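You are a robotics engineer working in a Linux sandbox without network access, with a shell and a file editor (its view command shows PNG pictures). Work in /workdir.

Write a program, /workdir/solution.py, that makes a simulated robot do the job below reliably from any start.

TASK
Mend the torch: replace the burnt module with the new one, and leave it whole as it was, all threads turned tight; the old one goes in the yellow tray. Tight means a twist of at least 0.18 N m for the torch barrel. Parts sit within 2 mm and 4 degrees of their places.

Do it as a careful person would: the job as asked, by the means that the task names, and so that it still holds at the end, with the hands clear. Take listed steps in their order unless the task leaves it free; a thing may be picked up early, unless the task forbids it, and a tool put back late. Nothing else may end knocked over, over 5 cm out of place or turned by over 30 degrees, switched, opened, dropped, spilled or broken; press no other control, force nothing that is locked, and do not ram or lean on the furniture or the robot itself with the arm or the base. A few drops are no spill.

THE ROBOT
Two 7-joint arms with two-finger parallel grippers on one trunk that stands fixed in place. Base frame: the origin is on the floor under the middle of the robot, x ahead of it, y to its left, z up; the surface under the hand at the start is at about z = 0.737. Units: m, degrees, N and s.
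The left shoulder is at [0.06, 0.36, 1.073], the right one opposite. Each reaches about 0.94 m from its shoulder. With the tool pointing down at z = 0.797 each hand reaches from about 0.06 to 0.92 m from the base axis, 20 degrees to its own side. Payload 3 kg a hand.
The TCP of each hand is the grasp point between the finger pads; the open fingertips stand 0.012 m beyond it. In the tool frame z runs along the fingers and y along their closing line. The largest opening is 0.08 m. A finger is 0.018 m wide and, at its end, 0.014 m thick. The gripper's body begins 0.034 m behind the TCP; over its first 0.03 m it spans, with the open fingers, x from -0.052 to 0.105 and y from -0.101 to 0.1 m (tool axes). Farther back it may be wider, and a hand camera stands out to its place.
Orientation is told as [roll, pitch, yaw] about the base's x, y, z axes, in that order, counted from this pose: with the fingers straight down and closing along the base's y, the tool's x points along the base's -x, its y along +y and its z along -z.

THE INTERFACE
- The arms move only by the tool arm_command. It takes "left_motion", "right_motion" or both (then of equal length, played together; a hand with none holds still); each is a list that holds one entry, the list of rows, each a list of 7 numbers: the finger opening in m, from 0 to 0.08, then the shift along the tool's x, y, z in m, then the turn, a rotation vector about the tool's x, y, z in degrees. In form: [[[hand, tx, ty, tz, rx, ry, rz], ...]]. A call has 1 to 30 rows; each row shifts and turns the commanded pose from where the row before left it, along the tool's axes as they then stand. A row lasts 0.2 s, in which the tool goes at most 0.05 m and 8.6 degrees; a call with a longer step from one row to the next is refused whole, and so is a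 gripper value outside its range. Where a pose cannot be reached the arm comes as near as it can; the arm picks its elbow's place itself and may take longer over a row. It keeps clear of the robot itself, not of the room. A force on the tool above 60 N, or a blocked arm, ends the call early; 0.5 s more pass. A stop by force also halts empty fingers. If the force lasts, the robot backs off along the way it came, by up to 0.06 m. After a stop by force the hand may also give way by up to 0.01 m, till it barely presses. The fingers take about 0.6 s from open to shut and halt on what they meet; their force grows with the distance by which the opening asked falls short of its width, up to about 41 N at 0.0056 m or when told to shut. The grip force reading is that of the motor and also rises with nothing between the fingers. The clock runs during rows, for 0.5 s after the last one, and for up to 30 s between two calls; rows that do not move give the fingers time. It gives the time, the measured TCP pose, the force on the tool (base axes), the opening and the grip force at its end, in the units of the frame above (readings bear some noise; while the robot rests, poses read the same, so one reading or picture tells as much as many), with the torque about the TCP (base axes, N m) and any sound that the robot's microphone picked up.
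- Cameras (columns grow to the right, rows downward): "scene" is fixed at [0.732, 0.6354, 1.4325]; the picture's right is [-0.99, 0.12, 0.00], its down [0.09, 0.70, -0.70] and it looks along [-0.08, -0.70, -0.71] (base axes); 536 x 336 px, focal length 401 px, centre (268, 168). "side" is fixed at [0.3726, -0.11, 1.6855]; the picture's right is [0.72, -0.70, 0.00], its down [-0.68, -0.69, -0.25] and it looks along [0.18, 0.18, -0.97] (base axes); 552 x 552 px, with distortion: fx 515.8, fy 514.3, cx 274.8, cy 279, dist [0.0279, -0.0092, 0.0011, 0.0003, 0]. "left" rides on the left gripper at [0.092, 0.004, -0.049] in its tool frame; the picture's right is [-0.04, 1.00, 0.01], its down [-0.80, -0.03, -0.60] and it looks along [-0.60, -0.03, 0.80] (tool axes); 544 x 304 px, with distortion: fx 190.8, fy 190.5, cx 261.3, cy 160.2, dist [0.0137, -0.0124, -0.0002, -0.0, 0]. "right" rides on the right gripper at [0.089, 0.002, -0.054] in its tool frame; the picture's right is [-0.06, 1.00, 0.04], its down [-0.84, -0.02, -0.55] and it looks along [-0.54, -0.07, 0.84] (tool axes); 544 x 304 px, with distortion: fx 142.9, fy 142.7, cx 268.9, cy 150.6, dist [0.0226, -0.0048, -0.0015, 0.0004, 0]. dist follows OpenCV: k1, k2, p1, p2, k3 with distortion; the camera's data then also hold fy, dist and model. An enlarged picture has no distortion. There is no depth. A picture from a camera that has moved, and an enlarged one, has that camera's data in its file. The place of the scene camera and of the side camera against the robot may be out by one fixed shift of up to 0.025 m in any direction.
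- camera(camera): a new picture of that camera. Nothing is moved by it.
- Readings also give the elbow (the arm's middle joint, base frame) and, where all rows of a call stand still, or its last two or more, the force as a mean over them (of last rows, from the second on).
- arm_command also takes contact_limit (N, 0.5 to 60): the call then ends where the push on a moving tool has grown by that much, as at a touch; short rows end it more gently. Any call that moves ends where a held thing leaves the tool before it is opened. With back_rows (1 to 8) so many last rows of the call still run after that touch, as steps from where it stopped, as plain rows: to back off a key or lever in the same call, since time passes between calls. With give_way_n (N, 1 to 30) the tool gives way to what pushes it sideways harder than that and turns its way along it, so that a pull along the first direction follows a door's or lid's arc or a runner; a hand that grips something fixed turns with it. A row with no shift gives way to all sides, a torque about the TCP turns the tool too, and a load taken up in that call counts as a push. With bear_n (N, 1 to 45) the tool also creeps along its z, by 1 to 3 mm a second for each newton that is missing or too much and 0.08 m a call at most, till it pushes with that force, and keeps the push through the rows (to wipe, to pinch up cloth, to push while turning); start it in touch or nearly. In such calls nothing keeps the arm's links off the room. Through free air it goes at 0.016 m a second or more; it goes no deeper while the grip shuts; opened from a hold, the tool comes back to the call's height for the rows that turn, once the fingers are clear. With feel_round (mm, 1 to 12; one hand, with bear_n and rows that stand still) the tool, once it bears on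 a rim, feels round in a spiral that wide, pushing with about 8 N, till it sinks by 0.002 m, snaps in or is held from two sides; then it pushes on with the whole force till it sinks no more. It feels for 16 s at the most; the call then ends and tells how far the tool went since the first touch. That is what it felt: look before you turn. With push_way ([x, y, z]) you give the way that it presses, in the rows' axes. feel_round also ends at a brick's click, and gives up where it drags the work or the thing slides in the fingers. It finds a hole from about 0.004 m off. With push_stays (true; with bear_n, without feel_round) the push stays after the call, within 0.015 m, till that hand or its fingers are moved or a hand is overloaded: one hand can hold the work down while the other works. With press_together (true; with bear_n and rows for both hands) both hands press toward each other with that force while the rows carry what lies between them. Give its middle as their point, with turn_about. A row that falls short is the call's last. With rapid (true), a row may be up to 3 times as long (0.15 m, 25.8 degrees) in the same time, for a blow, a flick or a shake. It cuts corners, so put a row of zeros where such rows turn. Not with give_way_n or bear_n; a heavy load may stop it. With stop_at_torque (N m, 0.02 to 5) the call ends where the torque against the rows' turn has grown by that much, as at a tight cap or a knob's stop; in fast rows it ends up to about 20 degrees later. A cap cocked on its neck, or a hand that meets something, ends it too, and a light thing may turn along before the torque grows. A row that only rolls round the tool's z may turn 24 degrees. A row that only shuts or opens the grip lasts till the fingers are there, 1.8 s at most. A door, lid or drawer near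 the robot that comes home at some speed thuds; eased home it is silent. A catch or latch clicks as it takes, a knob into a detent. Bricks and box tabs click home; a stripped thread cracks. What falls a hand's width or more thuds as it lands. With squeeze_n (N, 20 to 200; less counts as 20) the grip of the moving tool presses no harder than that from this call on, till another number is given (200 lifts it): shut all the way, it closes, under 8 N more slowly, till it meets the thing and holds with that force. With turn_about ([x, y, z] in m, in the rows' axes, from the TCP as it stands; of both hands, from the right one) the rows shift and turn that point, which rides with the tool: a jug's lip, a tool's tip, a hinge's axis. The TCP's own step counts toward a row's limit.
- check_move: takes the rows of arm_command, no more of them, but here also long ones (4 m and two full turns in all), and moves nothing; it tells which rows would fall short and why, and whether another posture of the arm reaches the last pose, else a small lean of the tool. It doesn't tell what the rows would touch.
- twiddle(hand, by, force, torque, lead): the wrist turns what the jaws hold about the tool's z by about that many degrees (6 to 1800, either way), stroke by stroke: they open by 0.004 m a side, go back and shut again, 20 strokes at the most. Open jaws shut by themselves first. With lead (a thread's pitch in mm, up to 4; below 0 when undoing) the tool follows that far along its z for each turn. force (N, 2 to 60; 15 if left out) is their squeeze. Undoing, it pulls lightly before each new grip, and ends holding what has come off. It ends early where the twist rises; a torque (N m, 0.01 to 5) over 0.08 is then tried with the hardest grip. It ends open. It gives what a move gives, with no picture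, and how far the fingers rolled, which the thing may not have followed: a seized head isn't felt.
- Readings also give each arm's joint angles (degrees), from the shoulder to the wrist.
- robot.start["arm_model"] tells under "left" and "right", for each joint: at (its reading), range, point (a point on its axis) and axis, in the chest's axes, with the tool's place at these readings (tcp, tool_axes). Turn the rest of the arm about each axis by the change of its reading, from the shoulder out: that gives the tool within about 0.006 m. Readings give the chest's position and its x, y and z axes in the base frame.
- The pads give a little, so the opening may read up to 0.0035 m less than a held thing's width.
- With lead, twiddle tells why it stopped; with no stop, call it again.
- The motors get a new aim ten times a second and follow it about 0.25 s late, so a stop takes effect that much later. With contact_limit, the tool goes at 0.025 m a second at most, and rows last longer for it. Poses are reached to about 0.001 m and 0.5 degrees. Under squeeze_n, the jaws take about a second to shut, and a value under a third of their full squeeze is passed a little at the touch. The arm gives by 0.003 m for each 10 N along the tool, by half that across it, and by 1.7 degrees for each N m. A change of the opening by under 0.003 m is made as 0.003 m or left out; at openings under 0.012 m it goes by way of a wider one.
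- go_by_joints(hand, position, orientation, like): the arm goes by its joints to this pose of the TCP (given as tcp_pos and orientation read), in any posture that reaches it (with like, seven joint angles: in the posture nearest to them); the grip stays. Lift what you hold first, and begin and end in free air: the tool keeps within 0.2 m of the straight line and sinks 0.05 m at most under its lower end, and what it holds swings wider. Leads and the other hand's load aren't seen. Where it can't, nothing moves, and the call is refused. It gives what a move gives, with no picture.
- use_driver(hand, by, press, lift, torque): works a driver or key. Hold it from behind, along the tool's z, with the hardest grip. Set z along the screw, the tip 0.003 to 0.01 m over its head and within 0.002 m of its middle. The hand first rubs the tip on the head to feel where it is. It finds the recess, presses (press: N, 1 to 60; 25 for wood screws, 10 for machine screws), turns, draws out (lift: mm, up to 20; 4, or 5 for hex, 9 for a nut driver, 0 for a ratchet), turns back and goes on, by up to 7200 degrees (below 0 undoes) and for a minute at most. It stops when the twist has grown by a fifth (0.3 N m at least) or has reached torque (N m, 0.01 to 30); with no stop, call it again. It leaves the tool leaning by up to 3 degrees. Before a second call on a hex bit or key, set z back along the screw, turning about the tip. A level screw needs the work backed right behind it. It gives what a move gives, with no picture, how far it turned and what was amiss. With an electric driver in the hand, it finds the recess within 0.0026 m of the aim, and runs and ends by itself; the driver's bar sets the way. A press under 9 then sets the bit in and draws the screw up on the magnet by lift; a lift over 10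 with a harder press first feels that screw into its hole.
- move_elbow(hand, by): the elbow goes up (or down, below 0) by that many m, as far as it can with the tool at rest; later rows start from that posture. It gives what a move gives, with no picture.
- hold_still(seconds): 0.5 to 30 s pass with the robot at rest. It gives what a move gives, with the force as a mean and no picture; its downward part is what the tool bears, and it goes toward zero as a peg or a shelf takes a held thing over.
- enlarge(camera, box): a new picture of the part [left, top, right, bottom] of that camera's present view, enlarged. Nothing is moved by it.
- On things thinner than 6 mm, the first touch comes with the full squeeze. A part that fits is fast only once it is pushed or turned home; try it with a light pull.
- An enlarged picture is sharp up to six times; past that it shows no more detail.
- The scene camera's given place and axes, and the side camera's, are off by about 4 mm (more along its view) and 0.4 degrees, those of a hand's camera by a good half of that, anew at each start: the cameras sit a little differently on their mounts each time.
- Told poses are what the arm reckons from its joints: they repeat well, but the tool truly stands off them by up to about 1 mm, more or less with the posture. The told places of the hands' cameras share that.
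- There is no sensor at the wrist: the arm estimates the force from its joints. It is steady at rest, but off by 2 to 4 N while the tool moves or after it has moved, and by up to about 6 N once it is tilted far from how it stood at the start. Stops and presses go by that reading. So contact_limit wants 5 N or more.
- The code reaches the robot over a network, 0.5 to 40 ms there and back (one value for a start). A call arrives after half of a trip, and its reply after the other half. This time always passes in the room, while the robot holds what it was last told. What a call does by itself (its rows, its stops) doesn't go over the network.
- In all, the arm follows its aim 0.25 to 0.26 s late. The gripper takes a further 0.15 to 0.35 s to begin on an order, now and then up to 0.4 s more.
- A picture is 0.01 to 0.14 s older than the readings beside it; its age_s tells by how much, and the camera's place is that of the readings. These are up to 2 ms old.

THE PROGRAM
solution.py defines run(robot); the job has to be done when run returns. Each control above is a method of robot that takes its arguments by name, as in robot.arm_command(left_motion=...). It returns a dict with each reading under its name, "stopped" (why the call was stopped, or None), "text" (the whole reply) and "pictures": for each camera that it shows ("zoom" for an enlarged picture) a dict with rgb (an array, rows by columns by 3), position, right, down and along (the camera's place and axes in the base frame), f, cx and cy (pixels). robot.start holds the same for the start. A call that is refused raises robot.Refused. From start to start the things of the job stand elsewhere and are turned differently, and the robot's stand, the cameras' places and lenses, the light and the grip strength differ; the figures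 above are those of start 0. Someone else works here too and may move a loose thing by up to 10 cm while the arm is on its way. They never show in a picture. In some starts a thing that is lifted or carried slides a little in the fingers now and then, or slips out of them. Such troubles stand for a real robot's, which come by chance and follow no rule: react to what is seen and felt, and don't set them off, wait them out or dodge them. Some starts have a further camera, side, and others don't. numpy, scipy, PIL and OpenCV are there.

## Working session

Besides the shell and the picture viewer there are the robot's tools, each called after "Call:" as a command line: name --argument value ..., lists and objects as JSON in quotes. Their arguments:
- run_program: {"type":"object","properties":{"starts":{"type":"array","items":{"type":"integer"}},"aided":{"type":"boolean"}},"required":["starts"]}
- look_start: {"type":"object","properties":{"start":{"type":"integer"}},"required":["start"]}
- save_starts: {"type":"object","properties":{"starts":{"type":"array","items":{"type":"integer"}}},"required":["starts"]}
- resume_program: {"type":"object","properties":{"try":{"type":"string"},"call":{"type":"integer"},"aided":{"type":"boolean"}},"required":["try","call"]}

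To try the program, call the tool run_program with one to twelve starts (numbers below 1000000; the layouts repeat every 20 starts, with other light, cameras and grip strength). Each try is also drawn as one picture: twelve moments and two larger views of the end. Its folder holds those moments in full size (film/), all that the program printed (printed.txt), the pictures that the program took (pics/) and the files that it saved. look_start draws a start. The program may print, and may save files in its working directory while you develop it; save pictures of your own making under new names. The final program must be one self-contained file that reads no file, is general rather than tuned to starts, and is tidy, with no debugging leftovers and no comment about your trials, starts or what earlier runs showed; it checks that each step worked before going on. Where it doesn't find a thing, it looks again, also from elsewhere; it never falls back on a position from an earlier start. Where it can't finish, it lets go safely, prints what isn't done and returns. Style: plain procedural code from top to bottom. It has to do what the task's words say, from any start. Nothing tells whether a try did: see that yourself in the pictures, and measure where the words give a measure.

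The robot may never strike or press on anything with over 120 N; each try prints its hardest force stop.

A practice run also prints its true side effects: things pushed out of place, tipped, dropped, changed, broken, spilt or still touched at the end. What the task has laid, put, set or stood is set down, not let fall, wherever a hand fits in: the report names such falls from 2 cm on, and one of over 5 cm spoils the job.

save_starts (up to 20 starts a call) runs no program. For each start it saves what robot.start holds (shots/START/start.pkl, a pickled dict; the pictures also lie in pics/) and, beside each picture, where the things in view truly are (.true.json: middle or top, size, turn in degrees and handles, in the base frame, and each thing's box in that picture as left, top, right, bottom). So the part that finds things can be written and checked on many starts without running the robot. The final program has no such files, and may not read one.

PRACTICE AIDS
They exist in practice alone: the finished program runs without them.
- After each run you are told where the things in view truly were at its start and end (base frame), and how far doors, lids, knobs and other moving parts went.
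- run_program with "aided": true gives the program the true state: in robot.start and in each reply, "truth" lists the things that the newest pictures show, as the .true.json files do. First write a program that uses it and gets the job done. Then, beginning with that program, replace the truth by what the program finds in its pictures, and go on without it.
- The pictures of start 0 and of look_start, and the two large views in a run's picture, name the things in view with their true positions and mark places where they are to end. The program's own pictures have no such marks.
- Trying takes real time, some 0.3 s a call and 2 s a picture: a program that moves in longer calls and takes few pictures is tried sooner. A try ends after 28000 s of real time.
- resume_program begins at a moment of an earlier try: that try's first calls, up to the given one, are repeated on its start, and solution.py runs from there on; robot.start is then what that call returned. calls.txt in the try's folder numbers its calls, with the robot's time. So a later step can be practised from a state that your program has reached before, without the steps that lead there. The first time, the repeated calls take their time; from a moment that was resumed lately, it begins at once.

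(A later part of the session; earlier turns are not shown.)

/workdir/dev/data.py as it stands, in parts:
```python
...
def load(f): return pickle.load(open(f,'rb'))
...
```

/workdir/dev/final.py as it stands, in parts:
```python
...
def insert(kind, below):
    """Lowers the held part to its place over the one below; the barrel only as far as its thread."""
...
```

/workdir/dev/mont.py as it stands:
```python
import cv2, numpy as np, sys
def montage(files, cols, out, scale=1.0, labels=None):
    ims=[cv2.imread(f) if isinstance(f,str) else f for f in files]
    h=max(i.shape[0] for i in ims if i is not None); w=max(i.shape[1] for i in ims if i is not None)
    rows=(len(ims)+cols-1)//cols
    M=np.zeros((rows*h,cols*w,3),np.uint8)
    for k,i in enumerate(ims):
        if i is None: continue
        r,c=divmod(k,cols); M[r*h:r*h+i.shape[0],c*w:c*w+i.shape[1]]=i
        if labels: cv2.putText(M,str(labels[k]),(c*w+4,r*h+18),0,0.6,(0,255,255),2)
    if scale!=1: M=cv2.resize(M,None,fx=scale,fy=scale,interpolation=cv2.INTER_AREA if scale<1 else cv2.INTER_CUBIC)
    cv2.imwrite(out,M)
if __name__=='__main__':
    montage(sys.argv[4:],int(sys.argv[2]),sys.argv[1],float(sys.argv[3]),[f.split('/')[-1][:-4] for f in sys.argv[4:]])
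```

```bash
        W["seat"] = seat["centre"]
    for k, kind in list(enumerate(inner))[done:]:
        stand_up(kind)
        pick(kind)
        insert(kind, PARTS[inner[k - 1]] if k else at_home("seat"))
        leave()
        if not seated(kind):
            raise RuntimeError(f"the {kind} does not sit right")
    stand_up("barrel")
    pick("barrel")
    insert("barrel", at_home("seat"))
    tighten()


def make_ready(robot):
    """Notes how the left camera sits on its hand, and takes the right arm out of the way."""
    PARTS.clear()
    W.update(robot=robot, reading=robot.start, opening=0.08, held=None, screwed=True, seat=None,
             table=ROUGH_TABLE, scale=1.0, mount_error=np.zeros(6), shoulder=np.array([0.06, 0.36]))
    camera, here = robot.start["pictures"]["left"], pose()
    W["camera"] = dict(camera, position=(camera["position"] - here[:3]) @ tool_axes(here),
                       **{way: camera[way] @ tool_axes(here) for way in ("right", "down", "along")})
    for hand, then in (("right", [[0.36, -0.56, 1.12, 0, 0, -20]]), ("left", [])):
        here = pose(hand)
        move([here + max(0, ROUGH_TABLE + 0.34 - here[2]) * RISE, *then], 0.04, hand)


def run(robot):
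    make_ready(robot)
    for _ in range(10):
        try:
            if W["seat"] is None:
                gauge_torch()
            look_round()
            mend()
            print("The torch is mended and the burnt module is in the tray.")
            break
        except RuntimeError as trouble:
            print("Trouble:", trouble)
            let_go()
    else:
        print("Not done: the torch is not mended.")
    move([pose() + max(0, W["table"] + 0.34 - pose()[2]) * RISE])
'''
open('final.py','w').write(head+body+rest)
EOF
cat > harness.py <<'EOF'


# ================= development harness (not part of the final program)
import pickle as _pk, time as _tm, traceback as _tb, io as _io, contextlib as _cx
_H = dict(T={}, n=0, calls=0, clock=0, picks=0, armed=None, log=None)
_NAME = {'barrel':'torch barrel','optics':'torch reflector','reflector':'torch reflector','lens':'torch lens','new module':'new module','burnt module':'burnt module','seat':'torch case'}
def _log(*a): print(f"{_H['calls']:4d} {_H['clock']:6.1f} p{_H['n']:03d}", *a, file=_H['log'], flush=True)
def _r(x, k=1000, d=1): return str(np.round(np.array(x) * k, d).tolist()).replace(', ', ' ')
class _Robot:
    def __init__(s, r): s.r = r; s.start = r.start; s.Refused = r.Refused; s.note(r.start)
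    def note(s, r):
        _H['clock'] = r.get('clock', _H['clock'])
        T = r.get('truth') or []
        for o in (T['things'] if isinstance(T, dict) else T):
            if o['name'] == 'leaflet' and abs(o['centre'][1] - .08) > .25: continue
            _H['T'][o['name']] = {**_H['T'].get(o['name'], {}), **o}
    def __getattr__(s, name):
        def call(**kw):
            if name == 'arm_command' and _H['armed'] is not None and W['held'] and 'left_motion' in kw:
                rows = kw['left_motion'][0]; d = np.cumsum([np.linalg.norm(r[1:4]) for r in rows])
                if d[-1] >= _H['armed']:
                    k = int(np.argmax(d >= _H['armed'])); _H['armed'] = None; w = min(.08, W['reading']['left_grip_width'] + .008)
                    rows = rows[:k] + [[w] + r[1:] for r in rows[k:k + 3]]
                    _H['calls'] += 1; r = s.r.arm_command(**dict(kw, left_motion=[rows])); s.note(r); _log('STAGED DROP', W['held']['kind'], r['left_tcp_pos'])
                    return dict(r, stopped='staged: the held thing left the tool', left_grip_width=w)
                _H['armed'] -= d[-1]
            _H['calls'] += 1; r = getattr(s.r, name)(**kw); s.note(r)
            if name == 'enlarge':
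                _H['n'] += 1; z = dict(r['pictures']['zoom']); r['pictures']['zoom']['n'] = _H['n']
                z.update(png=cv2.imencode('.png', z.pop('rgb'))[1], n=_H['n'], truth=dict(_H['T']), pose=pose(), W={k: W.get(k) for k in ('scale','mount_error','seat','table','held','tray')})
                _pk.dump(z, open(f"p{_H['n']:03d}.pkl", 'wb'))
            if name == 'twiddle': _log('twiddle', r['fingers rolled'], r['strokes'], r['stopped'], r['left_orientation'])
            if name == 'check_move' and 'every row' not in r['text']: _H['unreach'] = _H.get('unreach', 0) + 1
            if name == 'arm_command' and 'feel_round' in kw: _log('FEEL', r['stopped'])
            for k, v in r.items():
                if 'sound' in k or 'heard' in k: _log('SOUND', k, v)
            return r
        return call
def _fit(f):
    o = _H['T'].get(_NAME[f['kind']]); t = f"{f['kind']} sup {f.get('support', 0):.2f} at {_r(f['centre'] - [0, 0, W['table']])} tilt {np.degrees(np.arccos(np.clip(f['axis'][2], -1, 1))):.1f}"
    if W.get('seat') is not None and apart(f['centre'], W['seat']) < .01: t += f" home {_r(f['centre'] - at_home(f['kind'])['centre'])}"
    return t + (f" | err {_r(f['centre'] - o['centre'])} true tilt {o.get('tilt')}" if o else '')
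def _wrap(name, after):
    f = globals()[name]
    def g(*a, **k):
        t = _tm.process_time(); r = f(*a, **k); m = after(r, *a, **k)
        if m is not None: _log(name, m, f'({_tm.process_time() - t:.0f}s)' if _tm.process_time() - t > 3 else '')
        return r
    globals()[name] = g
def _took(r, *a):
    _H['picks'] += 1
    for n, d in _DROPS(_H['rng']):
        if n == _H['picks']: _H['armed'] = d
_wrap('measure', lambda r, kind, views, c, axes, *a, **k: f"v{len(views)} a{len(axes)} {'HELD ' if W['held'] else ''}" + _fit(r))
_wrap('sweep', lambda r, kind, views, c, axes, *a: f"{kind} {len(c)}x{len(axes)} " + ' '.join(f"{_r(p[0] - [0, 0, W['table']], d=0)}:{p[2]:.2f}" for p in r) if len(views) > 3 else None)
_wrap('gauge_torch', lambda r: f"scale {W['scale']:.3f} table {W['table']:.4f} true {_H['T'].get('new module', {}).get('foot_top_z')} seat {_r(W['seat'])} mount {_r(W['mount_error'])}")
_wrap('find_tray', lambda r, v: f"{r} true {[_H['T'].get('yellow tray', {}).get(k) for k in ('centre', 'yaw')]}")
_wrap('best_pose', lambda r, p, m, kind: f"{kind} {_r(r[:3] - [0, 0, W['table']], d=0)} {_r(r[3:], 1, 0)} unreach {_H.get('unreach', 0)}")
_wrap('lower', lambda r, *a: f"high {r * 1000:.1f} F {W['reading']['left_wrist_force']}")
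_wrap('shut_on', lambda r, kind: None if kind == 'barrel' and pose()[5] < -90 else f"{kind} dw {(W['reading']['left_grip_width'] - 2 * size(kind, 'radius')) * 1000:.1f}")
_wrap('check_hold', lambda r: f"in hand {_r(W['held']['centre'])} lean {lean(W['held']['axis']):.1f}")
_wrap('case_follows', lambda r: r)
_wrap('move', lambda r, g, *a, **k: f"carry top {(max(p[2] for p in g) - W['table']) * 1000:.0f} end {(g[-1][2] - W['table']) * 1000:.0f}" if W['held'] and len(g) > 2 else None)
_wrap('look_round', lambda r: _pk.dump(dict(heights=W['heights'], bare=W['bare'], ground=ground(), parts=PARTS, truth=_H['T']), open(f"map{_H['n']:03d}.pkl", 'wb')) or list(PARTS))
_wrap('pick', _took); _wrap('unscrew', _took)
_run = run
def run(robot):
    _H['log'] = open('log.txt', 'w'); rb = _Robot(robot); seed = int(abs(sum(robot.start['left_joint angles'] + robot.start['left_tcp_pos'])) * 1e4 + robot.start['pictures']['left']['f'] * 100)
    _H['rng'] = seed; out = print
    globals()['print'] = lambda *a, **k: out(*a, **k) if k else (_log('PRINT', *a), out(*[str(x)[:70] for x in a]))
    try: _run(rb)
    except Exception: _log(_tb.format_exc()); out(_tb.format_exc()[-300:])
    _log('END', {n: (o.get('centre'), o.get('tilt')) for n, o in _H['T'].items() if n in _NAME.values()})
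def _DROPS(seed): return []
EOF
cat > build.sh <<'EOF'
#!/bin/bash
# build.sh [extra python appended]   -> development build with logging;   build.sh clean -> the deliverable
cd /workdir
if [ "$1" = clean ]; then cp dev/final.py solution.py; else cat dev/final.py dev/harness.py > solution.py; echo "$1" >> solution.py; fi
python3 -c "import ast;ast.parse(open('solution.py').read())" && wc -l dev/final.py
EOF
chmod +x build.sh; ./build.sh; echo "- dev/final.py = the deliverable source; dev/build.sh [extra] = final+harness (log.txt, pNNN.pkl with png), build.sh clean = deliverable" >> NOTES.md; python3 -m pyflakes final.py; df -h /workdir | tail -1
```

```text
973 dev/final.py
/dev/vda        252G  2.7G   79G   4% /
python3.13: No module named pyflakes
```

Call:
run_program --starts '[20]' --aided true

```text
start 20: the program ran to its end; ended at 495 s after 316 calls; force stops 0; side effects: none; picture: runs/019_start20/film.png
truly, at the start (base frame, m): new module middle [0.529, -0.153, 0.751], turned -42.0 degrees; torch reflector middle [0.627, 0.13, 0.817], turned -88.0 degrees; torch lens middle [0.627, 0.13, 0.835], turned -88.0 degrees; torch barrel middle [0.627, 0.13, 0.814], turned 71.0 degrees; yellow tray top [0.636, -0.053, 0.741], turned -92.0 degrees; tumbler middle [0.553, 0.271, 0.783], turned 91.0 degrees; torch case middle [0.627, 0.13, 0.767], turned -88.0 degrees; wire middle [0.536, 0.52, 0.829], turned to 0.0 degrees (shut 0.0, open 80.0); wire middle [0.537, 0.52, 0.805], turned to -0.0 degrees (shut 0.0, open 80.0); flat brown box lid flap middle [0.63, -0.257, 0.738], turned to 0.0 degrees (shut 90.0, open 0.0); leaflet middle [0.844, 0.179, 0.869], turned -86.0 degrees; red lock peg middle [0.539, 0.492, 0.758], turned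 -88.0 degrees; wire middle [0.535, 0.548, 0.829], turned to 0.0 degrees (shut 0.0, open 80.0); flat brown box lid middle [0.634, -0.351, 0.738], turned to 0.0 degrees (shut 90.0, open 0.0); wire middle [0.536, 0.548, 0.805], turned to -0.0 degrees (shut 0.0, open 80.0); thick yellow wire middle [0.538, 0.52, 0.767], turned -88.0 degrees
truly, at the end (base frame, m): new module middle [0.627, 0.129, 0.798], turned -41.0 degrees; torch reflector middle [0.628, 0.129, 0.817], turned -78.0 degrees; torch lens middle [0.628, 0.129, 0.835], turned -77.0 degrees; torch barrel middle [0.627, 0.13, 0.813], turned -3.0 degrees; burnt module middle [0.634, -0.055, 0.756], turned -87.0 degrees; yellow tray top [0.636, -0.053, 0.741], turned -92.0 degrees; torch case middle [0.627, 0.13, 0.767], turned -87.0 degrees; leaflet middle [0.844, 0.179, 0.869], turned -86.0 degrees; tumbler middle [0.553, 0.271, 0.783], turned 91.0 degrees; yellow tray middle [0.636, -0.053, 0.749], turned -92.0 degrees; flat brown box left side middle [0.522, -0.556, 0.738], turned to 0.0 degrees (shut 90.0, open 0.0); flat brown box left back ear middle [0.519, -0.453, 0.738], turned to 0.0 degrees (shut 90.0, open 0.0); flat brown box left front ear middle [0.526, -0.661, 0.738], turned to -0.0 degrees (shut 90.0, open 0.0)
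truly, parts that move: wire turns from 0 (shut) to 80 (open) degrees: 0 at the start, 0 to 0 on the way, 0 at the end; wire turns from 0 (shut) to 80 (open) degrees: -0 at the start, -0 to -0 on the way, -0 at the end; flat brown box lid flap turns from 90 (shut) to 0 (open) degrees: 0 at the start, 0 to 0 on the way, 0 at the end; wire turns from 0 (shut) to 80 (open) degrees: 0 at the start, 0 to 0 on the way, 0 at the end; flat brown box lid turns from 90 (shut) to 0 (open) degrees: 0 at the start, 0 to 0 on the way, 0 at the end; wire turns from 0 (shut) to 80 (open) degrees: -0 at the start, -0 to -0 on the way, -0 at the end; wire turns from 0 (shut) to 80 (open) degrees: 0 at the start, 0 to 0 on the way, 0 at the end; flat brown box left side turns from 90 (shut) to 0 (open) degrees: 0 at the start, 0 to 0 on the way, 0 at the end
The torch is mended and the burnt module is in the tray.
```

```bash
cd /workdir; cut -c1-210 runs/019_start20/log.txt
cat > dev/showmap.py <<'EOF'
import sys,glob,pickle,numpy as np,cv2
sys.path.insert(0,'/workdir/dev'); from mont import montage
ims=[];lab=[]
for d in sys.argv[2:]:
    f=d if d.endswith('pkl') else sorted(glob.glob(d+'/map*.pkl'))[0]; m=pickle.load(open(f,'rb')); H=m['ground']; z=2.4
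    im=cv2.applyColorMap(np.uint8(np.clip(H/.28,0,1)**.6*255),cv2.COLORMAP_TURBO); im[(H==0)&m['bare']]=(200,200,200); im=cv2.resize(im,None,fx=z,fy=z,interpolation=0)
    for n,o in m['truth'].items():
        if any(k in n for k in('tumbler','jar','tin','cup','flask','new module','barrel')) and 'size' in o:
            p=(np.array(o['centre'][:2])-[.1,-.5])/.005*z; cv2.circle(im,(int(p[1]),int(p[0])),int(o['size'][0]/.01*z),(255,0,255),1); cv2.putText(im,n[:7],(int(p[1])-20,int(p[0])-18),0,.4,(255,0,255))
    ims.append(im[30:380,40:]); lab.append(d.split('start')[-1])
montage(ims,int(sys.argv[1]),'/workdir/dev/m.png',1,lab)
EOF
cat > dev/pv.py <<'EOF'
# pv.py COLS SCALE RUNDIR n n n-m [RUNDIR n ...] -> dev/m2.png
import sys,pickle,cv2,numpy as np
sys.path.insert(0,'/workdir/dev'); from mont import montage
def pic(d,n):
    v=pickle.load(open(f'/workdir/runs/{d}/p{n:03d}.pkl','rb')); v['rgb']=cv2.imdecode(v.pop('png'),1); return v
if __name__=='__main__':
    ims=[];lab=[]
    for a in sys.argv[3:]:
        if 'start' in a: d=a; continue
        r=[int(x) for x in a.split('-')]
        for n in range(r[0],r[-1]+1): ims.append(np.ascontiguousarray(pic(d,n)['rgb'][:,:,::-1])); lab.append(f"{d.split('start')[1]}:{n}")
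    montage(ims,int(sys.argv[1]),'/workdir/dev/m2.png',float(sys.argv[2]),lab)
EOF
python3 dev/showmap.py 1 runs/019_start20; python3 dev/pv.py 3 0.7 019_start20 12-20; python3 dev/mont.py dev/m1.png 2 1 dev/m2.png dev/m.png
```

```text
  14   10.9 p004 sweep barrel 197109x1 [620.0 125.0 85.0]:0.80 [630.0 135.0 70.0]:0.72 [630.0 125.0 60.0]:0.64 
  17   14.3 p005 measure v1 a1 barrel sup 0.76 at [617.5 127.1 89.3] tilt 0.2 | err [-9.5 -2.9 12.3] true tilt 0 
  20   16.9 p006 measure v1 a1 barrel sup 0.79 at [621.6 120.0 89.6] tilt 0.1 | err [-5.4 -10.0 12.6] true tilt 0 
  23   20.8 p007 measure v1 a1 barrel sup 0.79 at [627.9 130.1 76.2] tilt 0.2 | err [0.9 0.1 -0.8] true tilt 0 
  26   23.2 p008 measure v1 a1 barrel sup 0.80 at [627.6 129.4 80.7] tilt 0.4 | err [0.6 -0.6 3.7] true tilt 0 
  29   26.0 p009 measure v1 a1 barrel sup 0.83 at [626.5 129.9 77.1] tilt 0.1 | err [-0.5 -0.1 0.1] true tilt 0 
  32   28.9 p010 measure v1 a1 barrel sup 0.78 at [627.1 129.5 76.8] tilt 0.5 | err [0.1 -0.5 -0.2] true tilt 0 
  35   31.6 p011 measure v1 a1 barrel sup 0.84 at [626.9 129.2 76.9] tilt 0.2 | err [-0.1 -0.8 -0.1] true tilt 0 
  35   31.6 p011 gauge_torch scale 1.031 table 0.7379 true [0.737, 0.766] seat [626.9 129.6 784.2] mount [2.2 0.2 6.0 2.4 -0.7 0.4] 
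  63   53.8 p020 find_tray {'centre': array([ 0.635, -0.055]), 'yaw': 0, 'support': np.float64(0.9139572085075172)} true [[0.636, -0.053, 0.749], -92.0] 
  63   53.8 p020 sweep barrel 9349x1 [627.0 130.0 75.0]:0.85 [627.0 126.0 87.0]:0.60 [625.0 128.0 32.0]:0.47 [613.0 84.0 32.0]:0.45 
  69   65.2 p023 measure v3 a1 barrel sup 0.70 at [626.8 129.5 76.2] tilt 0.2 home [-0.1 -0.1 0.5] | err [-0.2 -0.5 0.1] true tilt 0 
  69   65.2 p023 sweep new module 23479x1 [527.0 -153.0 15.0]:0.68 [624.0 125.0 78.0]:0.19 [627.0 135.0 93.0]:0.18 [632.0 130.0 96.0]:0.18 
  75   76.6 p026 measure v3 a1 new module sup 0.70 at [528.3 -152.6 14.6] tilt 0.1 | err [-0.7 0.4 1.6] true tilt 0 
  75   76.6 p026 look_round ['barrel', 'optics', 'new module', 'burnt module'] 
  78   81.7 p027 measure v1 a1 barrel sup 0.78 at [627.3 129.6 76.2] tilt 0.1 home [0.4 0.0 0.5] | err [0.3 -0.4 0.1] true tilt 0 
  80   84.3 p028 measure v1 a1 barrel sup 0.79 at [627.5 129.6 76.4] tilt 0.1 home [0.6 0.1 0.7] | err [0.5 -0.4 0.4] true tilt 0 
 119  175.0 p028 shut_on barrel dw -0.6 
 122  176.6 p030 case_follows False 
 123  176.6 p031 measure v1 a7 HELD barrel sup 0.79 at [626.3 130.3 89.6] tilt 0.3 home [-0.6 0.8 13.9] | err [0.3 0.3 0.6] true tilt 0 
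 123  176.6 p031 check_hold in hand [0.9 0.2 12.8] lean -0.2 
 125  176.6 p031 best_pose barrel [508.0 49.0 45.0] [0.0 -0.0 -20.0] unreach 0 
 127  182.2 p031 move carry top 167 end 70 
 128  182.2 p032 measure v1 a7 HELD barrel sup 0.81 at [507.8 49.6 57.6] tilt 0.5 | err [0.8 0.6 0.5] true tilt 1 
 128  182.2 p032 check_hold in hand [0.5 0.4 13.1] lean 0.0 
 130  186.8 p032 lower high -0.7 F [-0.6, 0.2, 0.2] 
 139  199.6 p035 measure v3 a1 barrel sup 0.72 at [506.6 49.0 31.0] tilt 0.1 | err [-0.4 -0.0 0.9] true tilt 0 
 141  199.6 p035 best_pose optics [627.0 130.0 82.0] [0.0 0.0 -30.0] unreach 0 
 144  205.0 p036 measure v1 a1 optics sup 0.75 at [626.7 130.9 80.3] tilt 0.5 home [-0.2 1.4 0.1] | err [-0.3 -0.1 1.2] true tilt 0 
 146  207.4 p037 measure v1 a1 optics sup 0.73 at [627.2 130.8 80.0] tilt 0.5 home [0.3 1.3 -0.3] | err [0.2 -0.2 0.9] true tilt 0 
 147  209.6 p037 shut_on optics dw -0.3 
 149  211.3 p038 measure v1 a7 HELD optics sup 0.86 at [627.1 131.3 99.8] tilt 0.2 home [0.2 1.7 19.6] | err [0.1 0.3 0.8] true tilt 0 
 149  211.3 p038 check_hold in hand [-0.2 0.0 1.6] lean 0.0 
 171  211.3 p038 best_pose optics [507.0 149.0 16.0] [0.0 0.0 40.0] unreach 20 
 173  216.5 p038 move carry top 146 end 41 
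 174  216.5 p039 measure v1 a7 HELD optics sup 0.85 at [506.8 149.9 40.1] tilt 0.3 | err [-0.2 -0.1 1.0] true tilt 0 
 174  216.5 p039 check_hold in hand [-0.2 0.2 1.5] lean 0.2 
 175  220.2 p039 lower high -0.4 F [-0.8, 0.2, 0.9] 
 186  232.8 p042 measure v3 a1 optics sup 0.69 at [507.1 149.9 14.0] tilt 0.1 | err [0.1 -0.1 1.0] true tilt 0 
 188  232.8 p042 best_pose burnt module [627.0 130.0 70.0] [0.0 0.0 -20.0] unreach 20 
 191  238.5 p043 measure v1 a1 burnt module sup 0.49 at [627.3 130.4 60.4] tilt 0.2 home [0.4 0.9 -0.3] | err [0.3 -0.6 0.3] true tilt 0 
 193  240.7 p044 measure v1 a1 burnt module sup 0.66 at [627.6 130.3 60.4] tilt 0.5 home [0.7 0.8 -0.3] | err [0.6 -0.7 0.4] true tilt 0 
 197  245.0 p044 shut_on burnt module dw -1.1 
 199  246.7 p045 measure v1 a7 HELD burnt module sup 0.74 at [627.5 131.4 80.1] tilt 0.5 home [0.6 1.8 19.4] | err [-0.5 -0.6 1.1] true tilt 0 
 199  246.7 p045 check_hold in hand [0.2 0.1 8.8] lean 0.4 
 201  246.7 p045 best_pose burnt module [635.0 -55.0 27.0] [0.0 0.0 -20.0] unreach 20 
 203  250.8 p045 move carry top 106 end 57 
 204  250.8 p046 find_tray {'centre': array([ 0.625, -0.055]), 'yaw': 0, 'support': np.float64(0.6924000097746759)} true [[0.636, -0.053, 0.749], -92.0] 
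 206  251.8 p047 measure v1 a7 HELD burnt module sup 0.82 at [636.2 -55.5 40.4] tilt 0.9 | err [1.2 -0.5 0.3] true tilt 0 
 206  251.8 p047 check_hold in hand [-0.8 0.5 9.7] lean 0.7 
 210  257.6 p047 lower high -0.4 F [-0.4, -0.3, -0.3] 
 219  270.5 p050 measure v3 a1 burnt module sup 0.79 at [633.9 -54.9 18.2] tilt 0.4 | err [-0.1 0.1 0.2] true tilt 0 
 226  280.8 p053 measure v3 a1 seat sup 0.58 at [627.3 130.0 45.3] tilt 0.0 home [0.4 0.5 -1.0] | err [0.3 0.0 16.2] true tilt 0 
 228  280.8 p053 best_pose new module [528.0 -153.0 24.0] [0.0 0.0 -20.0] unreach 20 
 230  285.3 p054 measure v1 a1 new module sup 0.89 at [528.9 -152.8 14.0] tilt 0.1 | err [-0.1 0.2 1.0] true tilt 0 
 232  289.1 p055 measure v1 a1 new module sup 0.83 at [529.0 -152.9 14.0] tilt 0.2 | err [0.0 0.1 0.9] true tilt 0 
 236  293.4 p055 shut_on new module dw -0.9 
 238  295.1 p056 measure v1 a7 HELD new module sup 0.80 at [529.1 -152.8 33.4] tilt 0.5 | err [0.1 -0.8 0.3] true tilt 0 
 238  295.1 p056 check_hold in hand [-0.2 0.1 8.9] lean 0.1 
 240  299.8 p056 move carry top 106 end 94 
 241  299.8 p057 measure v1 a7 HELD new module sup 0.81 at [627.3 131.0 83.2] tilt 0.5 home [-0.0 1.0 23.4] | err [0.3 -0.0 1.1] true tilt 0 
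 241  299.8 p057 check_hold in hand [0.7 0.3 8.9] lean -0.1 
 245  304.7 p057 lower high 6.4 F [-1.3, 0.4, -0.5] 
 246  307.2 p057 FEEL stopped in row 3 (left hand): it sank and bears again, or is held from two sides; the commanded pose is now the measured one
 255  319.9 p060 measure v3 a1 new module sup 0.73 at [627.3 130.6 60.6] tilt 0.4 home [0.0 0.5 0.8] | err [0.3 -0.4 0.5] true tilt 0 
 257  319.9 p060 best_pose optics [507.0 150.0 16.0] [0.0 0.0 40.0] unreach 20 
 260  327.2 p061 measure v1 a1 optics sup 0.81 at [507.2 150.0 13.6] tilt 0.1 | err [0.2 -0.0 0.5] true tilt 0 
 262  331.4 p062 measure v1 a1 optics sup 0.88 at [507.2 150.1 14.1] tilt 0.3 | err [0.2 0.1 1.0] true tilt 0 
 266  336.0 p062 shut_on optics dw -0.3 
 268  337.7 p063 measure v1 a7 HELD optics sup 0.83 at [507.2 150.5 33.9] tilt 0.3 | err [0.2 0.5 0.9] true tilt 0 
 268  337.7 p063 check_hold in hand [-0.2 0.3 1.7] lean -0.1 
 270  341.8 p063 move carry top 146 end 107 
 271  341.8 p064 measure v1 a7 HELD optics sup 0.83 at [626.7 129.6 104.9] tilt 0.9 home [-0.6 -0.4 25.6] | err [-0.3 -0.4 0.8] true tilt 1 
 271  341.8 p064 check_hold in hand [0.4 0.0 1.8] lean 0.3 
 275  347.8 p064 lower high 0.7 F [-0.3, -2.0, 0.1] 
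 284  360.7 p067 measure v3 a1 optics sup 0.75 at [627.9 130.5 80.0] tilt 0.5 home [0.7 0.4 0.8] | err [-0.1 -0.5 1.0] true tilt 0 
 286  360.7 p067 best_pose barrel [507.0 49.0 46.0] [0.0 0.0 -20.0] unreach 20 
 288  365.2 p068 measure v1 a1 barrel sup 0.79 at [507.1 48.8 30.7] tilt 0.0 | err [0.1 -0.2 0.6] true tilt 0 
 290  368.3 p069 measure v1 a1 barrel sup 0.76 at [507.2 49.5 30.7] tilt 0.1 | err [0.2 0.5 0.7] true tilt 0 
 293  371.5 p069 shut_on barrel dw -0.3 
 295  373.2 p070 measure v1 a7 HELD barrel sup 0.81 at [507.7 50.3 50.2] tilt 0.1 | err [-0.3 0.3 0.1] true tilt 0 
 295  373.2 p070 check_hold in hand [0.3 0.6 14.7] lean 0.2 
 297  376.7 p070 move carry top 169 end 169 
 298  376.7 p071 measure v1 a7 HELD barrel sup 0.80 at [627.1 130.4 154.1] tilt 0.4 home [-0.2 0.4 79.4] | err [0.1 0.4 0.1] true tilt 0 
 298  376.7 p071 check_hold in hand [0.0 0.4 14.9] lean 0.2 
 302  386.9 p071 lower high 7.3 F [-1.1, 0.4, 0.3] 
 303  462.3 p071 twiddle 1064.0 8 the twist at the wrist rose to the torque asked for [-0.1, 0.7, -149.8]
 305  479.4 p071 twiddle 1.0 2 the twist at the wrist rose to the torque asked for [0.0, 0.0, -21.6]
 315  492.8 p074 measure v3 a1 barrel sup 0.67 at [626.6 129.8 75.7] tilt 0.7 home [-0.7 -0.3 1.0] | err [-0.4 -0.2 0.7] true tilt 0 
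 315  492.8 p074 PRINT The torch is mended and the burnt module is in the tray.
 316  495.1 p074 END {'new module': ([0.627, 0.129, 0.798], 0), 'torch reflector': ([0.628, 0.129, 0.817], 0), 'torch lens': ([0.628, 0.129, 0.835], 0), 'torch barrel': ([0.627, 0.13, 0.813], 0), 'torch case': 
```

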